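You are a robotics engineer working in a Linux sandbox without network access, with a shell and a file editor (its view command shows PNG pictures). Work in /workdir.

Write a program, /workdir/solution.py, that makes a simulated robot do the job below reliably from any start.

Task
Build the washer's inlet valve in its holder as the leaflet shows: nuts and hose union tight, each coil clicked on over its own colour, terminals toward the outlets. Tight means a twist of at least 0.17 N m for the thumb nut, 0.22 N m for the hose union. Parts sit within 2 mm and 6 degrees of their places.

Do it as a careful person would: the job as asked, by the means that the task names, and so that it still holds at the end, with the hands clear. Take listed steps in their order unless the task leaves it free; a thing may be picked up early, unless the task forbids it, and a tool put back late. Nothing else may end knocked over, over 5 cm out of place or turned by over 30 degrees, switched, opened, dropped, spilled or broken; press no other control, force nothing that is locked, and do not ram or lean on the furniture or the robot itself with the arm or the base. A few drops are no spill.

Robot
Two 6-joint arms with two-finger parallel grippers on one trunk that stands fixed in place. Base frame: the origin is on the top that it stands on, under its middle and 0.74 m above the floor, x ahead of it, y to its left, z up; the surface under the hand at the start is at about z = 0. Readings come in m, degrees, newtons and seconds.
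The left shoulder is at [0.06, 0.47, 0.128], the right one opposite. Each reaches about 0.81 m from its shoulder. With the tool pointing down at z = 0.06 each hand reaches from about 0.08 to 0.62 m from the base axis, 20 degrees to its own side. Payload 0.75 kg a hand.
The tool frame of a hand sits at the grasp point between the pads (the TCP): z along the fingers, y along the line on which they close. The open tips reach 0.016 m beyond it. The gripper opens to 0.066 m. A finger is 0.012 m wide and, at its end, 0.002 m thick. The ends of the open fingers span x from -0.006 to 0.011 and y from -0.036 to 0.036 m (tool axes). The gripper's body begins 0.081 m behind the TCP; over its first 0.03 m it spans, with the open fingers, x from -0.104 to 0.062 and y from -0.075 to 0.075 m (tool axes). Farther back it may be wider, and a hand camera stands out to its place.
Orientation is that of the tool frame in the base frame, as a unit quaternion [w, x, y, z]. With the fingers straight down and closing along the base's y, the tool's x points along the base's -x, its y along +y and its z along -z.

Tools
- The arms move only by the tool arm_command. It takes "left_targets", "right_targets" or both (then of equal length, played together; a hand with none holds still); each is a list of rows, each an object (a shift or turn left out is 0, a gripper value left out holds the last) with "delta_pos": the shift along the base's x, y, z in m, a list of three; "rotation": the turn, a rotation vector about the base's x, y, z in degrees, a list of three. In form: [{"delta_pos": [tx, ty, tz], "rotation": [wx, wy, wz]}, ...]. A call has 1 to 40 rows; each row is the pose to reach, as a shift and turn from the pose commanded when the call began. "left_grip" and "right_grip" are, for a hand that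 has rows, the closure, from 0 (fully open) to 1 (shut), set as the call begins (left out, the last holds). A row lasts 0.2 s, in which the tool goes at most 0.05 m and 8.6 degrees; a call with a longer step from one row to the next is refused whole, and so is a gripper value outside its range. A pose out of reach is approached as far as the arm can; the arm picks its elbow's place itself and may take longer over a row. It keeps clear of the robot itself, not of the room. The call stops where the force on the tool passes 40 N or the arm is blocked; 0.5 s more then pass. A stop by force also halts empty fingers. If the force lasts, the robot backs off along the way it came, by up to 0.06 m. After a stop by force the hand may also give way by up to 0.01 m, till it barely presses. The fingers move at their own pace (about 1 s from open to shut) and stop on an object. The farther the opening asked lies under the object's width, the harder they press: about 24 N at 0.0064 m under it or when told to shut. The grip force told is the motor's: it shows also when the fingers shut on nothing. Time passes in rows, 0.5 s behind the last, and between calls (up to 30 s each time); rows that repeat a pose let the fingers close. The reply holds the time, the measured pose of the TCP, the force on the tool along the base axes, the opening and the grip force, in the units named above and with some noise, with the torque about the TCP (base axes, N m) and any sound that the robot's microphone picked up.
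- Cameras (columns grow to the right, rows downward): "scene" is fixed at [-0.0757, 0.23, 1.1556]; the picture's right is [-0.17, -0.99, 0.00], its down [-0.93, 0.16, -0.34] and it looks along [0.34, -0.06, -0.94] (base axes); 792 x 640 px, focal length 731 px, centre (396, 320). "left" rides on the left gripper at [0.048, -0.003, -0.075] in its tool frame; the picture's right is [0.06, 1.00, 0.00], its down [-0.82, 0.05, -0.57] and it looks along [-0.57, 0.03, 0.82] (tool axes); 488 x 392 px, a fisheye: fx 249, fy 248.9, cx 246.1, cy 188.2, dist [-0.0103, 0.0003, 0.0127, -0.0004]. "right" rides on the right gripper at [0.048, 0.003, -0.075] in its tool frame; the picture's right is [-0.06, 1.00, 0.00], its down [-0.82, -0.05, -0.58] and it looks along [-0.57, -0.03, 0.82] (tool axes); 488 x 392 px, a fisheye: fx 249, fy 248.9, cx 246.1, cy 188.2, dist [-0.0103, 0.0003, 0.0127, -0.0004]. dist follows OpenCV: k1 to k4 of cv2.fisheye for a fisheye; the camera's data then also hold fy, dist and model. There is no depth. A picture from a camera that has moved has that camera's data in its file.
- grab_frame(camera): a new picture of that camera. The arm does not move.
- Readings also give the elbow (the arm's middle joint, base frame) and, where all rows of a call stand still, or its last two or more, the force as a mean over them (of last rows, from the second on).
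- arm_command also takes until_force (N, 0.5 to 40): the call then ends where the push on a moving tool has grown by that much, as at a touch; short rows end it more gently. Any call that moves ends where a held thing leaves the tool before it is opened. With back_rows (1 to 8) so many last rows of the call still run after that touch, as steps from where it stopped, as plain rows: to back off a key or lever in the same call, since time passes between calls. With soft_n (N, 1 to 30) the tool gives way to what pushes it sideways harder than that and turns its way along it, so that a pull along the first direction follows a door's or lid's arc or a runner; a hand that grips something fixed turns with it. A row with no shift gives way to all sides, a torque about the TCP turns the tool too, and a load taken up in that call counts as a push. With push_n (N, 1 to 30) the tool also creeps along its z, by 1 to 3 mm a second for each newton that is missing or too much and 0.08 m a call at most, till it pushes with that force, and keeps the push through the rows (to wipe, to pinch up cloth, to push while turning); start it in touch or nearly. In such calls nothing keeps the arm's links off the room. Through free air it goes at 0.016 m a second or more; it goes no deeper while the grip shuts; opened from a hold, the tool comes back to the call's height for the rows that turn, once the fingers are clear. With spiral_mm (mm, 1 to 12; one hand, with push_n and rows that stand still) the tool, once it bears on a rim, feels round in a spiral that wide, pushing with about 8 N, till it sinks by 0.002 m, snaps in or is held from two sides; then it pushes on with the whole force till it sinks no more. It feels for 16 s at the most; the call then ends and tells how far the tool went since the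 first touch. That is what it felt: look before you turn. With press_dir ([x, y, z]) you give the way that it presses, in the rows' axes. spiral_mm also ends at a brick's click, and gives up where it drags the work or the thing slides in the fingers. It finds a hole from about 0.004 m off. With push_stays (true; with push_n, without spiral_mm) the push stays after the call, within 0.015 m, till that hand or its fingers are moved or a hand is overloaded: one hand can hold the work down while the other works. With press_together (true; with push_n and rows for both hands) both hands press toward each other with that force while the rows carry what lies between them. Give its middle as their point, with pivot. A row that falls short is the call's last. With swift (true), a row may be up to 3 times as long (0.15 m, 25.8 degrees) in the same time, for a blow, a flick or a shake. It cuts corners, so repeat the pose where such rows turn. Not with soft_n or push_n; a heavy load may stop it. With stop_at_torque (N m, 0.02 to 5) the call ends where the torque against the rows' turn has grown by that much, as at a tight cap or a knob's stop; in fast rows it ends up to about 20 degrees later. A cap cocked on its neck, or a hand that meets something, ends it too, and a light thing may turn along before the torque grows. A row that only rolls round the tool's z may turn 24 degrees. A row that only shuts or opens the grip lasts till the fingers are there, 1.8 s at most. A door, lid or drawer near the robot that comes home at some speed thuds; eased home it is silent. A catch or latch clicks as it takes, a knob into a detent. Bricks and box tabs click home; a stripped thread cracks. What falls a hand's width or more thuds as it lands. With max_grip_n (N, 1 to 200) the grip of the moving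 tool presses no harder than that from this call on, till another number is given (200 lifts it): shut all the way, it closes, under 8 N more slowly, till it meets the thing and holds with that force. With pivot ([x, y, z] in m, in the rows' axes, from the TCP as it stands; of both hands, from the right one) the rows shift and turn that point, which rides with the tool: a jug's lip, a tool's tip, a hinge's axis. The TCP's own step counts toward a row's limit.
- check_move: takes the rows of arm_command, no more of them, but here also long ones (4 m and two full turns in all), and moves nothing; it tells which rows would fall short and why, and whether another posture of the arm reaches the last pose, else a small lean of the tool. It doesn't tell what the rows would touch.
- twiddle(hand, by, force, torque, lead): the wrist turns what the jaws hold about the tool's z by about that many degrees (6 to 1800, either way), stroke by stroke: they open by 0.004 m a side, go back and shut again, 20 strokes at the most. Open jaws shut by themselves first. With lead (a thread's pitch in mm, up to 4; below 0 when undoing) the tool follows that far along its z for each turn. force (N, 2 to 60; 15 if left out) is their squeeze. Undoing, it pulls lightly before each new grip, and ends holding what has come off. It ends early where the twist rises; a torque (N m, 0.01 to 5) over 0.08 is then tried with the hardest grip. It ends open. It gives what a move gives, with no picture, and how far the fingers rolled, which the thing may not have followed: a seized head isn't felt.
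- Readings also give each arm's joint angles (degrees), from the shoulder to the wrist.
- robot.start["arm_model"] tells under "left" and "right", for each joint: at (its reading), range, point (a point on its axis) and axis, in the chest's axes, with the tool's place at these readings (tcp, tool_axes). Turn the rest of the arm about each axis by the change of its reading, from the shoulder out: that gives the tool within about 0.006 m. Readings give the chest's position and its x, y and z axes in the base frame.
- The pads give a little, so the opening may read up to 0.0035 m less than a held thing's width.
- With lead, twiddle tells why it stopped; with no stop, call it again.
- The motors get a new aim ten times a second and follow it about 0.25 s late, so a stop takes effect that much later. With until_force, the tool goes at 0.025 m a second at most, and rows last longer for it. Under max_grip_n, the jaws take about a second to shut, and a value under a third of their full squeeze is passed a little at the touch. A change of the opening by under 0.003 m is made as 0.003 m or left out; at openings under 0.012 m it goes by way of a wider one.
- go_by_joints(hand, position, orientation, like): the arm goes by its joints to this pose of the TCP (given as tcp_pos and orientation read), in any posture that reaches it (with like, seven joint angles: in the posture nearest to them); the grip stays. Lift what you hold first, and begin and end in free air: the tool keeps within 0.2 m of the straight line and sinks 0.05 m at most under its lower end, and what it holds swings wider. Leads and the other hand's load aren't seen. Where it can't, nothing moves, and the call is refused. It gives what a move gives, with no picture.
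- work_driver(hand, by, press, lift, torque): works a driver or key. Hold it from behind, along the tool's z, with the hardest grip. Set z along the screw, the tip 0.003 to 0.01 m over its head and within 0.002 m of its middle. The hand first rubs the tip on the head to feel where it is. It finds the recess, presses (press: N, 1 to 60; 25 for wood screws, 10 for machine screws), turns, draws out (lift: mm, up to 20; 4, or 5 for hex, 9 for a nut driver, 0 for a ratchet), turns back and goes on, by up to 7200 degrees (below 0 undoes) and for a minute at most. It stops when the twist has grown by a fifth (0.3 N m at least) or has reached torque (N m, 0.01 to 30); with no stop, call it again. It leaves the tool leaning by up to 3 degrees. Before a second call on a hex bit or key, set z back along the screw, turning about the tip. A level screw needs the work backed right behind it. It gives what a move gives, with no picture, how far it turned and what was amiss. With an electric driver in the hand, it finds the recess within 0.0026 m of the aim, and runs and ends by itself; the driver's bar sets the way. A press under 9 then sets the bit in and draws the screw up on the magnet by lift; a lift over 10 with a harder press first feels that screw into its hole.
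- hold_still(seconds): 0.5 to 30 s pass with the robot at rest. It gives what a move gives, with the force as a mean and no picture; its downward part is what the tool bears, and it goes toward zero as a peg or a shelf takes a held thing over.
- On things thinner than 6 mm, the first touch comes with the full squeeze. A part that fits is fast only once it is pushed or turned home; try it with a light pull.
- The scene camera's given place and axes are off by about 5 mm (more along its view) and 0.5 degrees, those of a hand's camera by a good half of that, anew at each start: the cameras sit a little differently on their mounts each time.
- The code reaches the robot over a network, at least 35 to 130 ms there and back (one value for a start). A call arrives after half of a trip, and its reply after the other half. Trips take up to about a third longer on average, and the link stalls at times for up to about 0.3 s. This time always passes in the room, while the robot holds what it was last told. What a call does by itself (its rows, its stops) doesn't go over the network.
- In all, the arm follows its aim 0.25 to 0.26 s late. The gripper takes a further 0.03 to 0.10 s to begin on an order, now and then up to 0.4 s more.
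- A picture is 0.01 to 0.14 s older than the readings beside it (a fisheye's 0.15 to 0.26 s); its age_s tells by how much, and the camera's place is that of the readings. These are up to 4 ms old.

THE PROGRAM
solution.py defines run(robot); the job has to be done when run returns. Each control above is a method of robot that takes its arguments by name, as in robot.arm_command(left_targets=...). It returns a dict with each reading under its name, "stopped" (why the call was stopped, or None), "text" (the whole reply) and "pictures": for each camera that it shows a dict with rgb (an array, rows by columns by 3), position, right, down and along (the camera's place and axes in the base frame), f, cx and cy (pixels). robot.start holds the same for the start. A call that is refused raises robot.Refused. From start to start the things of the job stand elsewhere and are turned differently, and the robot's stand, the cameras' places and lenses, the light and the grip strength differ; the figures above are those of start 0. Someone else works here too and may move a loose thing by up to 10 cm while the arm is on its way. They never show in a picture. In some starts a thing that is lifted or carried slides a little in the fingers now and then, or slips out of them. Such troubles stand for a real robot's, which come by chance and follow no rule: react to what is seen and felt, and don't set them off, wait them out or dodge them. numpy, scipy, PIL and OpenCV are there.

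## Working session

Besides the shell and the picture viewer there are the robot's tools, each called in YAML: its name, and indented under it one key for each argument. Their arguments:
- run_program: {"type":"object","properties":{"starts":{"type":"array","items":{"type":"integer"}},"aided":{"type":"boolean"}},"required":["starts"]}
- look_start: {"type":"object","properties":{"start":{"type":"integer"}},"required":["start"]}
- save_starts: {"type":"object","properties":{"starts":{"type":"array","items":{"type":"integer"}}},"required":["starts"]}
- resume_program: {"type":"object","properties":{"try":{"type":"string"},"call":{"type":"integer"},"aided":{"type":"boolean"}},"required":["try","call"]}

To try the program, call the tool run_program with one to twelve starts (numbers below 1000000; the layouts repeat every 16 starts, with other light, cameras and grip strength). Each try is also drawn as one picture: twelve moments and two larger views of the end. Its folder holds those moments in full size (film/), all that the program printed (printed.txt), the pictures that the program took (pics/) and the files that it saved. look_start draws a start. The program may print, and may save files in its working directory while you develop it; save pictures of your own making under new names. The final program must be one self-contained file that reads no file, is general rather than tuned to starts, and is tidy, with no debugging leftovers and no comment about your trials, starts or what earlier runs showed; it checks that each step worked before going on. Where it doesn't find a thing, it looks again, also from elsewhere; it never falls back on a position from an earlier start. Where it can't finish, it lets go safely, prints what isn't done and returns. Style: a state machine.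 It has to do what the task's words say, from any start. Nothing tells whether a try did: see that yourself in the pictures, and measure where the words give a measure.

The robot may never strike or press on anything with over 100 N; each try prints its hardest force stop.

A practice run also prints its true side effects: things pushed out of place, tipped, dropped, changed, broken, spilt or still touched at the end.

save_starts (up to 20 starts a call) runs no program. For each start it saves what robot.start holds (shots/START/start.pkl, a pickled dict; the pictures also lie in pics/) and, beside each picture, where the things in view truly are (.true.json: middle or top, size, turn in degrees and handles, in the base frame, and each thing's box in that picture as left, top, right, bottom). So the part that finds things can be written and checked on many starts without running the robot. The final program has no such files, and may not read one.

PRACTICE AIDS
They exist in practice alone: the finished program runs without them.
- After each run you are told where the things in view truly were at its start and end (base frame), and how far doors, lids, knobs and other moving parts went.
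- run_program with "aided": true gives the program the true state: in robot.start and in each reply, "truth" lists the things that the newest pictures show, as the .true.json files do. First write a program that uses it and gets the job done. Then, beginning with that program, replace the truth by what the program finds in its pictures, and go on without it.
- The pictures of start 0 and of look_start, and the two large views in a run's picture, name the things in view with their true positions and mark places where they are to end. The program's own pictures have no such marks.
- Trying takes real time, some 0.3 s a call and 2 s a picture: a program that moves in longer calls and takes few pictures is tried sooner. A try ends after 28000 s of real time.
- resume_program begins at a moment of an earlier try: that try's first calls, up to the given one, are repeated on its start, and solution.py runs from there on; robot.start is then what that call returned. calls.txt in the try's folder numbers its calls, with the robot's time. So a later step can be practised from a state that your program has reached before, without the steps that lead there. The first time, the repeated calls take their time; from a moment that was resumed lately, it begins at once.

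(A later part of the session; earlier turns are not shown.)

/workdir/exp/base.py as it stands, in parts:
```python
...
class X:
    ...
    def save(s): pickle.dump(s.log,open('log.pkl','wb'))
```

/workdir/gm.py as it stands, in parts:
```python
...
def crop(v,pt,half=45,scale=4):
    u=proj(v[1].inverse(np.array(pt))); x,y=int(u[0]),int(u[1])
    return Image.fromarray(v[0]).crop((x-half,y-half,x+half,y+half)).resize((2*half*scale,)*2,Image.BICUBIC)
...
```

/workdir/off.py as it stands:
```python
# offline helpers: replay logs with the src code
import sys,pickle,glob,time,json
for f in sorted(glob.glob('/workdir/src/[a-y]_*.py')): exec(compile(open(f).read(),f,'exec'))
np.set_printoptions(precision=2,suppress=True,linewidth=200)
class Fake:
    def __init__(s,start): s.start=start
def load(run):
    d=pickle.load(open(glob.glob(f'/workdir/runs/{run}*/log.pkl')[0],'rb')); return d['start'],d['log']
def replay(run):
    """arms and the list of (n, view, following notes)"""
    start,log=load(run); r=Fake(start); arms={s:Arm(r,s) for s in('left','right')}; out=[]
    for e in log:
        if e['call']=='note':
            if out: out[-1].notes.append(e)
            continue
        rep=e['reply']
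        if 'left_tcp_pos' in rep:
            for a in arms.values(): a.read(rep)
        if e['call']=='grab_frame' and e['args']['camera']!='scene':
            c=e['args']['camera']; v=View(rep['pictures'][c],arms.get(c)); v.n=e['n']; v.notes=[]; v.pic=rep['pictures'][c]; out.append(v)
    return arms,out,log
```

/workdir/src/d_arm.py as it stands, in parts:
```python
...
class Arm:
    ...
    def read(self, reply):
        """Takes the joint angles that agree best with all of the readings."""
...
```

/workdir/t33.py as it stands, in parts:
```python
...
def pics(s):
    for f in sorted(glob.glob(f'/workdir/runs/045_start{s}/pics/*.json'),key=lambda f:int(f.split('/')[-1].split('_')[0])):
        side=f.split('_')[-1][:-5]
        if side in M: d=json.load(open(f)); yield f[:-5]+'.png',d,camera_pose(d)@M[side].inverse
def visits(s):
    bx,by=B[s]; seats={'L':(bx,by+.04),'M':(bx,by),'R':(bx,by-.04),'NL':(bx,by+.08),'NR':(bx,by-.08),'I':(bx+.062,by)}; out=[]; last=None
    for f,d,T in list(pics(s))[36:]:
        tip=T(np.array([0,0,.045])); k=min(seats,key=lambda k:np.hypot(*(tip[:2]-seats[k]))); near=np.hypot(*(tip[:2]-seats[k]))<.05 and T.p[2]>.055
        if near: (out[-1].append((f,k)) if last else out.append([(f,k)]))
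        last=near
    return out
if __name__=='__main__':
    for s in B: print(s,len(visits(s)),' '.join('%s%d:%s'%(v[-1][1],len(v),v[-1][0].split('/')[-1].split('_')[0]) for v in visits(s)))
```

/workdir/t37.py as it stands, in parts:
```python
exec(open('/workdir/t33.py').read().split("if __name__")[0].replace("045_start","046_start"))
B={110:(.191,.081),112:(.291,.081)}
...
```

```bash
cd /workdir && cat > t38.py <<'E'
exec(open('/workdir/t33.py').read().split("if __name__")[0].replace("045_start","051_start"))
B={116:(.241,.081),117:(.291,.080),118:(.241,.081),119:(.240,.079),120:(.291,.081),121:(.291,.080),122:(.190,.080),123:(.141,.031),124:(.291,.080),125:(.291,.080)}
if __name__=='__main__':
    for s in B: print(s,len(visits(s)),' '.join('%s%d:%s'%(v[-1][1],len(v),v[-1][0].split('/')[-1].split('_')[0]) for v in visits(s)))
E
python3 t38.py; echo; python3 t33.py | head -3; echo; for s in 116 120; do echo == $s; cat runs/051_start$s/printed.txt | head -40; done; cat t36.py
```

```text
116 19 R5:178 L2:208 M2:245 R2:274 L3:314 M3:367 R6:421 L2:461 M2:496 R5:543 M2:581 NL2:700 NR2:845 I2:881 I2:925 I2:1044 M2:1107 L2:1164 R2:1216
117 19 R5:175 L2:204 M2:229 R2:255 L3:295 M3:337 R7:391 L2:421 M2:456 R5:506 M2:559 NL2:689 NR2:814 I2:845 I2:901 I2:1003 M2:1069 L2:1127 R2:1171
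118 20 R5:174 L2:211 M2:235 R2:267 L3:310 M3:344 R6:387 L2:420 M2:464 R5:512 M2:559 NL2:696 NR2:821 I2:848 I2:901 I2:1022 R3:1036 M2:1087 L2:1146 R2:1220
119 19 R5:174 L2:203 M2:229 R2:260 L3:302 M3:340 R6:387 L2:423 M2:487 R5:551 M2:633 NL2:771 NR2:906 I2:932 I2:1013 I2:1110 M2:1168 L2:1229 R2:1279
120 20 R6:185 L2:217 M2:247 R2:276 L3:323 M3:359 R7:413 L2:465 M2:496 R6:548 R6:600 NL2:730 NR2:853 I2:917 I1:956 I2:1002 I2:1102 M2:1165 L2:1223 R2:1266
121 19 R5:210 L2:241 M2:267 R2:295 L3:333 M3:370 R6:422 L2:454 M2:488 R5:554 M2:597 NL2:734 NR2:852 I2:880 I2:937 I2:1044 M2:1102 L2:1162 R2:1213
122 19 R5:170 L2:206 M2:236 R2:259 L3:301 M3:350 R6:392 L2:438 M2:493 R5:535 M2:598 NL2:712 NR2:813 I2:839 I2:891 I2:996 M2:1033 L2:1096 R2:1144
123 22 R5:176 L2:205 M2:239 R2:269 L3:303 M3:337 R6:385 L2:421 M2:454 R5:500 M2:535 NL2:795 NR2:892 I2:922 I1:934 I1:976 I2:1039 I2:1120 M2:1187 M2:1296 L2:1342 R2:1382
124 19 R5:183 L2:208 M2:237 R2:266 L3:306 M3:363 R7:417 L2:468 M2:514 R6:568 M2:633 NL2:744 NR2:885 I2:919 I2:998 I2:1116 M2:1177 L2:1240 R2:1287
125 22 R1:162 NL4:203 M1:209 M6:287 L2:313 M2:340 R2:367 L3:414 M3:447 M7:507 L2:539 M2:580 M6:629 M2:696 NL2:842 NR2:950 I2:983 I2:1033 I2:1132 M2:1198 L2:1269 R2:1335

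100 20 R5:187 L2:223 M2:256 R2:284 M3:321 M3:371 R3:403 L2:436 M2:468 R2:510 M2:561 NL2:705 NR2:851 NR1:861 I2:890 R6:951 I2:1074 M2:1137 L2:1198 R2:1252
101 19 R5:178 L2:208 M3:238 R2:266 L3:305 M3:342 R3:386 L2:422 M2:452 R2:496 M2:597 NL2:737 NR2:850 I2:878 I2:930 I2:1031 M2:1095 L2:1154 R2:1204
102 20 R5:171 L2:226 M2:253 R2:283 L3:318 M3:364 R3:409 L2:453 M3:570 R2:604 M2:653 NL2:789 NR2:888 I2:918 I2:973 R3:985 I2:1095 M2:1133 L2:1197 R2:1238

== 116
The valve is built.
== 120
seal: it does not go in
The valve is built.
import glob,sys
from PIL import Image,ImageDraw
run,lo,hi=sys.argv[1],int(sys.argv[2]),int(sys.argv[3])
F=sorted((int(f.split('/')[-1].split('_')[0]),f) for f in glob.glob(f'runs/{run}/pics/*.png')); F=[x for x in F if lo<=x[0]<=hi]
W=Image.new('RGB',(6*325,((len(F)+5)//6)*261))
for j,(n,f) in enumerate(F):
    im=Image.open(f).convert('RGB').resize((325,261),Image.LANCZOS); ImageDraw.Draw(im).text((3,3),str(n),fill='yellow'); W.paste(im,(325*(j%6),261*(j//6)))
W.save('v/m.png')
```

```bash
cd /workdir && grep -n "^def \|^class \|^    def " solution.py | tail -90
```

```text
1201:    def tool_pose(self, spot, yaw, pitch, roll):
1210:class Pinch:
1214:    def __init__(self, point, width, leeway, axis=EY, squeeze=66):
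1223:def lift_needed(tool, floor):
1228:def stance_cost(arm, room, tool, opening, but):
1248:class Route:
1251:    def __init__(self, cost, arm, grip, hold, start, goal, relay=False):
1256:def cheapest(found):
1260:def routes(arm, room, thing, goal, grip, start=None, spare=False):
1275:def free_spots(arms, room, thing, count):
1289:def asides(room, thing, route):
1297:def relays(giver, taker, room, thing, goal, grip):
1316:def pinchings(arm, room, thing, start, pitches):
1337:def tippings(arm, room, thing, start, pitches, tilt):
1357:def turnings(arms, room, thing):
1359:    def best(start, pitches, tilt):
1409:class Step:
1413:    def __init__(self, name, kind, seat, *guides, rest=0.0):
1438:def hue(colour):
1442:def redness(colour):
1446:def by_colour(coils, colours):
1448:    def mismatch(names):
1454:def ring_colours(body, views):
1460:def coloured_like(kind, colour):
1472:def stands_free(thing, views, others):
1481:def right_way_up(coil, views):
1496:def apart(thing, others):
1500:def surest(found, views, count, things):
1510:def other_facings(thing):
1516:def seen_in(views, thing, things, spread=FLAT, **options):
1529:def racked(rack, views, things):
1542:def find(kind, height, maps, count, things):
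1554:def rests(thing, things):
1562:def strangers(views, things):
1584:def lying_at(kind, place, views, things):
1593:def find_lost(kind, height, maps, count, things):
1651:def round_shoulder(arm, radius, azimuth, z, heading, pitch):
1656:class Job:
1661:    def __init__(self, robot):
1673:    def run(self):
1683:    def after_trouble(self, state):
1698:    def use(self, arm):
1704:    def nearer_arm(self, point):
1707:    def park(self):
1711:    def skyline(self):
1716:    def hang(self):
1721:    def load(self):
1724:    def travel(self, goal, opening=None):
1729:    def rise(self, top):
1733:    def look_from(self, places):
1748:    def look_round(self, point, spread):
1758:    def begin(self):
1763:    def survey(self):
1781:    def search(self):
1801:    def missing(self):
1804:    def take_stock(self, views, window, middle=None):
1825:    def choose(self):
1852:    def is_there(self, thing):
1859:    def bringings(self, thing, direct):
1867:    def seat(self):
1872:    def holding(self):
1878:    def load_kind(self):
1883:    def locate(self):
1909:    def take(self):
1930:    def load_in(self, view, guesses, blockers=(), spread=IN_HAND):
1936:    def look_at_load(self):
1956:    def follow_body(self, views, thing, reaches):
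1963:    def carry(self):
1982:    def enter(self, aim, level):
1989:    def release(self):
1996:    def set_down(self):
2011:    def put_in(self):
2037:    def regrip(self, angle, height, spot=FINGERTIPS):
2051:    def screw(self):
2069:    def tighten(self, first, rise, tight):
2080:    def screw_again(self):
2090:    def press(self):
2097:    def tamp(self):
2114:    def let_go(self):
2122:    def inspect(self, thing, views):
2142:    def check(self):
2175:    def tick_off(self):
2182:    def topmost(self, point):
2187:    def reopen(self, thing):
2197:    def review(self):
2206:    def took_along(self, views):
2218:    def recover(self):
2234:    def give_up(self):
2245:    def finish(self):
2253:def run(robot):
```

```bash
cd /workdir && cat > t39.py <<'E'
import glob
from PIL import Image,ImageDraw
P={116:(274,421,881,925,1216),117:(255,391,845,901,1171),118:(267,387,848,901,1220),119:(260,387,932,1013,1279),120:(276,413,917,1002,1266),
121:(295,422,880,937,1213),122:(259,392,839,891,1144),123:(269,385,922,1039,1382),124:(266,417,919,998,1287),125:(367,507,983,1033,1335)}
for name,S in (('a',range(116,121)),('b',range(121,126))):
    W=Image.new('RGB',(5*390,5*330))
    for i,s in enumerate(S):
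        for j,n in enumerate(P[s]):
            im=Image.open(glob.glob(f'runs/051_start{s}/pics/{n}_*.png')[0]).convert('RGB').crop((94,20,394,274)).resize((390,330),Image.BICUBIC)
            ImageDraw.Draw(im).text((3,3),f'{s}/{n} '+('diaphragms','plungers','strainer','seal','coils')[j],fill='yellow'); W.paste(im,(390*j,330*i))
    W.save(f'v/final_{name}.png')
E
python3 t39.py
```

```text
(no output)
```

View /workdir/v/final_a.png

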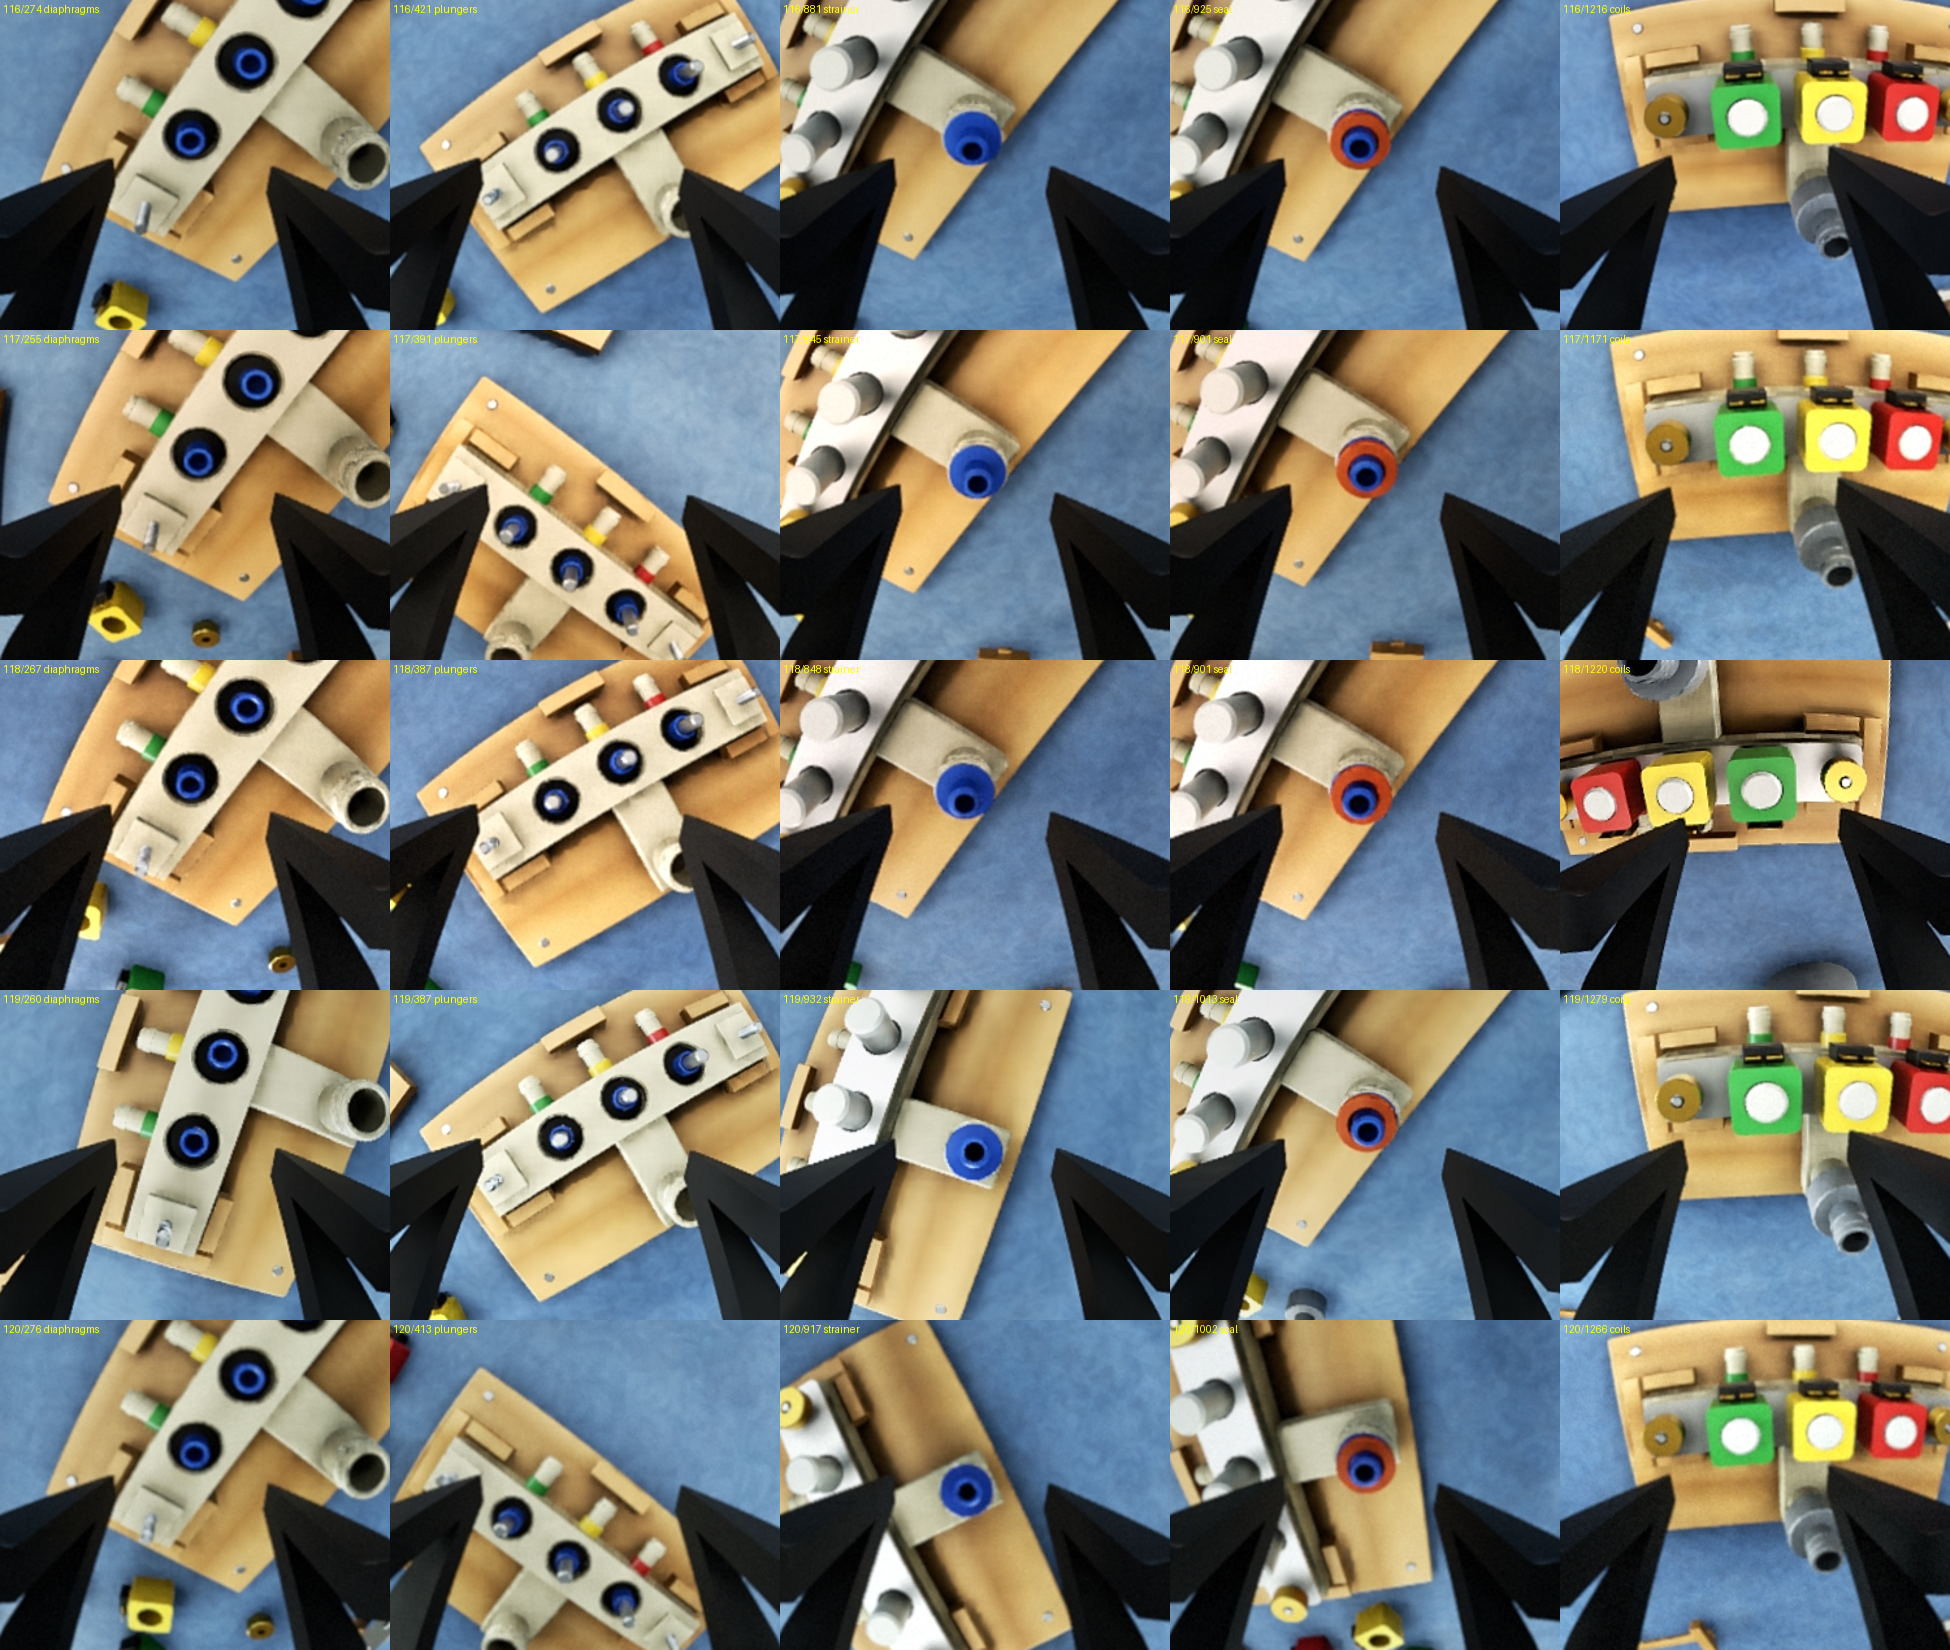

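View /workdir/v/final_b.png

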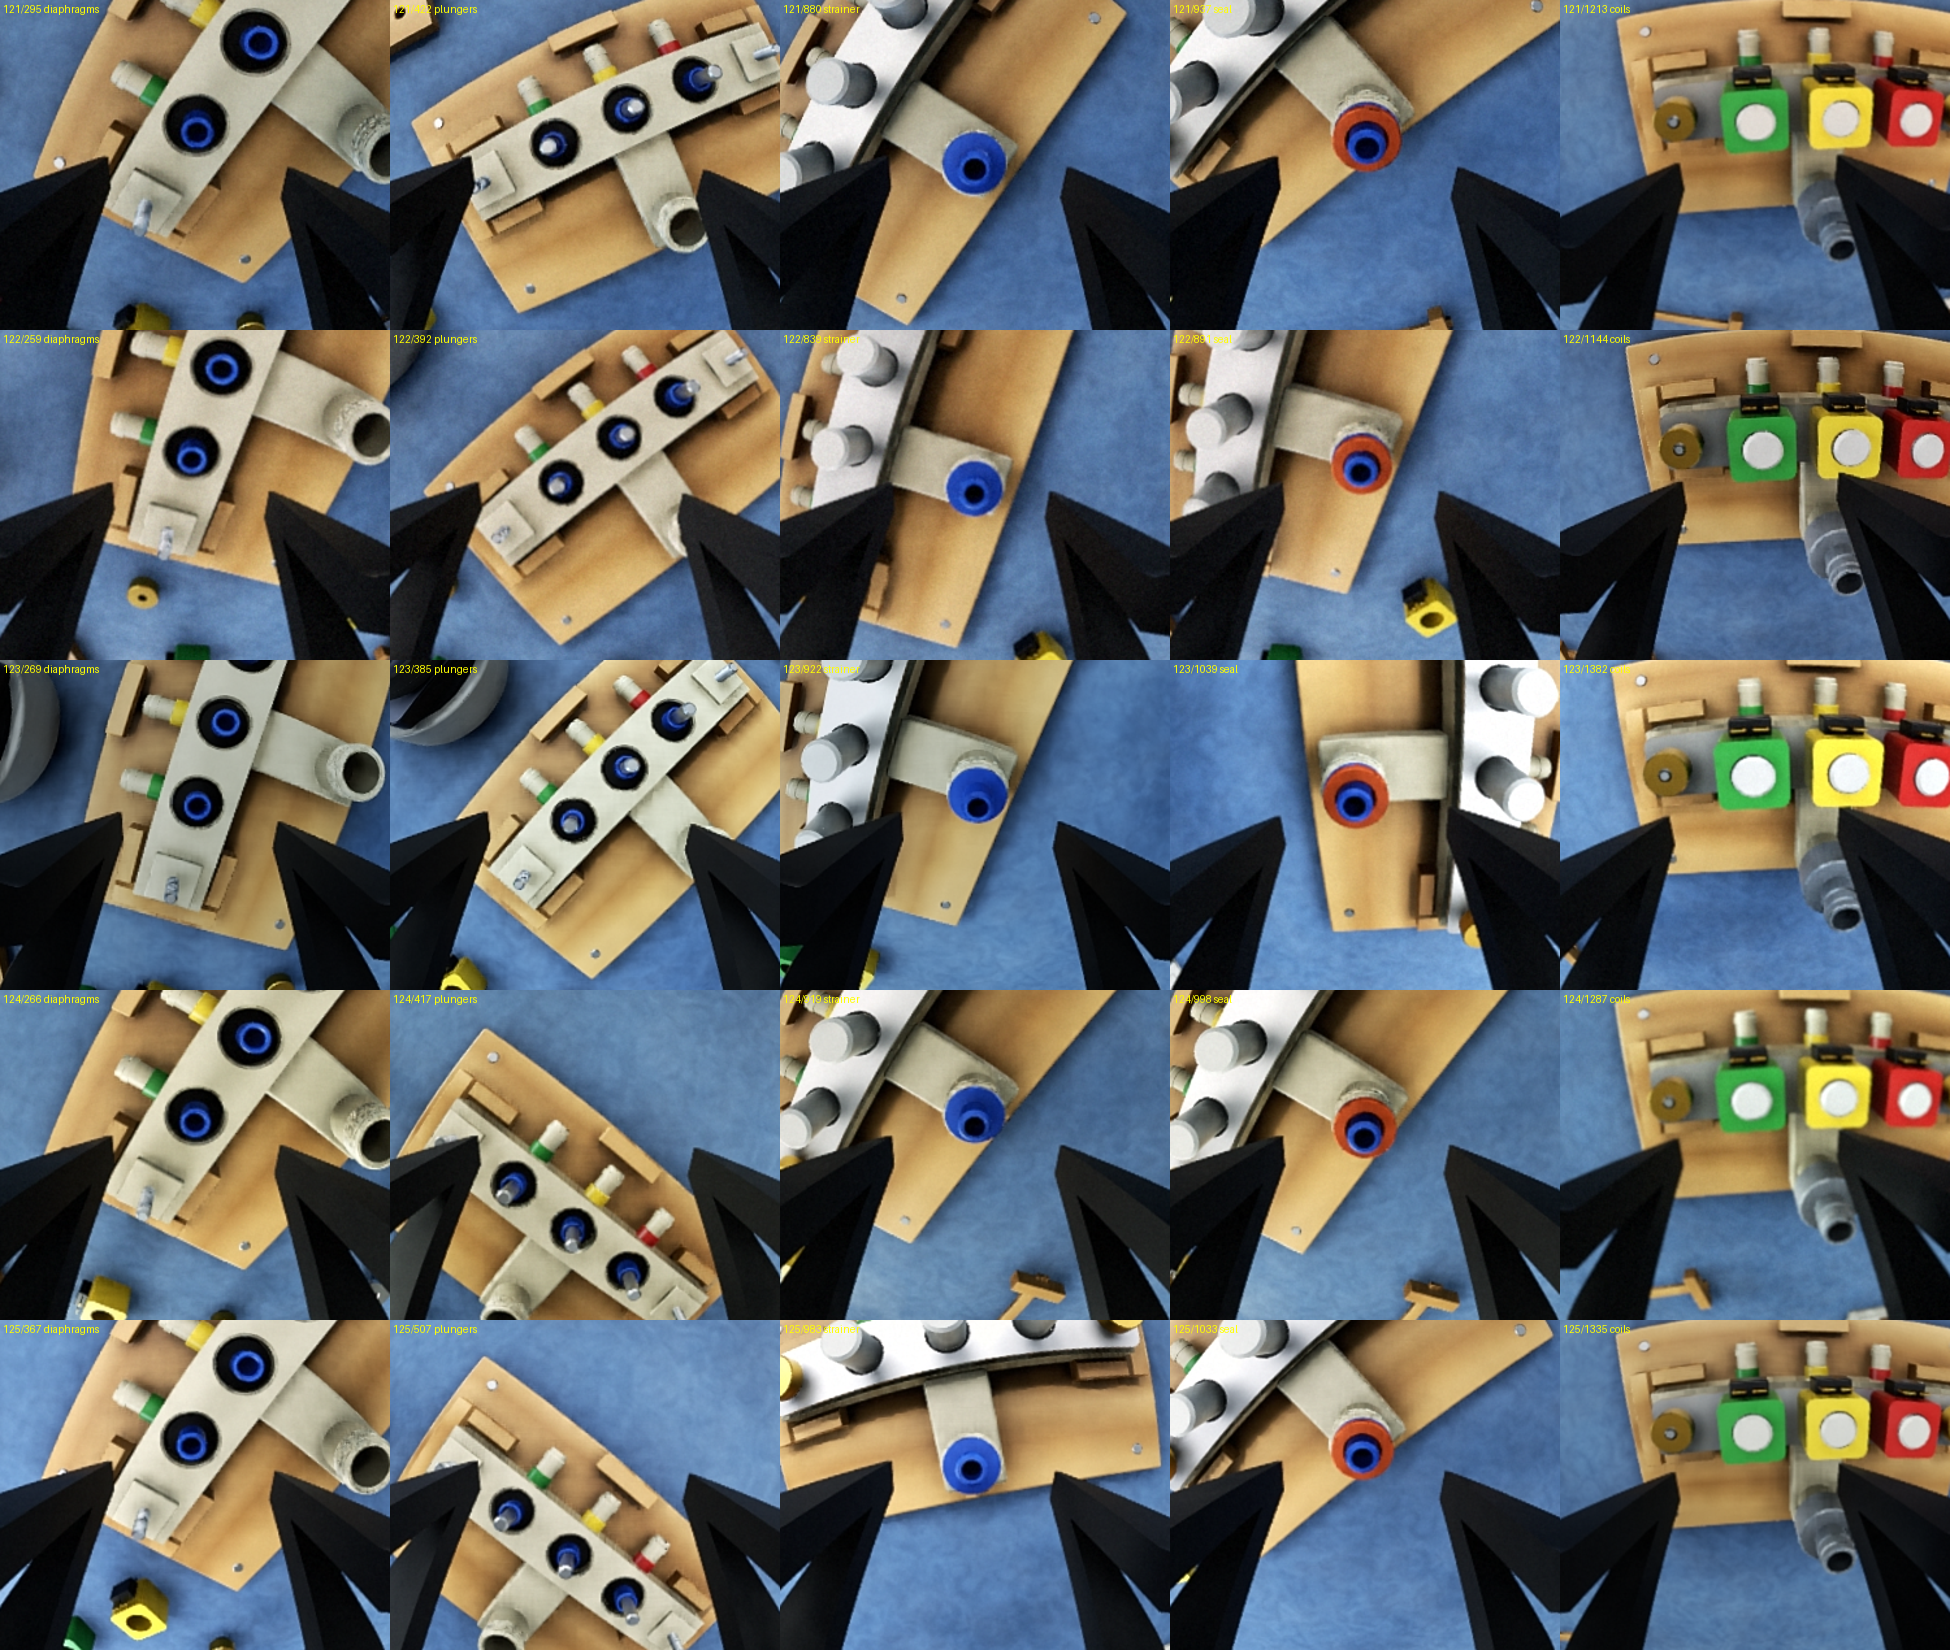

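```bash
cd /workdir && for s in $(seq 116 125); do echo "== $s"; cat runs/051_start$s/printed.txt; done; cmp solution.py solution_051.py && echo "solution.py is the tested build"; python3 -m py_compile solution.py && echo compiles
```

```text
== 116
The valve is built.
== 117
The valve is built.
== 118
right coil: it slipped out of the fingers
The valve is built.
== 119
middle guide tube: it is no longer where it was
clamp plate: it slipped out of the fingers
seal: it is no longer where it was
The valve is built.
== 120
seal: it does not go in
The valve is built.
== 121
The valve is built.
== 122
The valve is built.
== 123
left thumb nut: it slipped out of the fingers
left thumb nut: it slipped out of the fingers
seal: it does not go in
seal: it does not go in
middle coil: it does not go in
middle coil: it does not go in
The valve is built.
== 124
seal: it is no longer where it was
The valve is built.
== 125
The valve is built.
solution.py is the tested build
compiles
```

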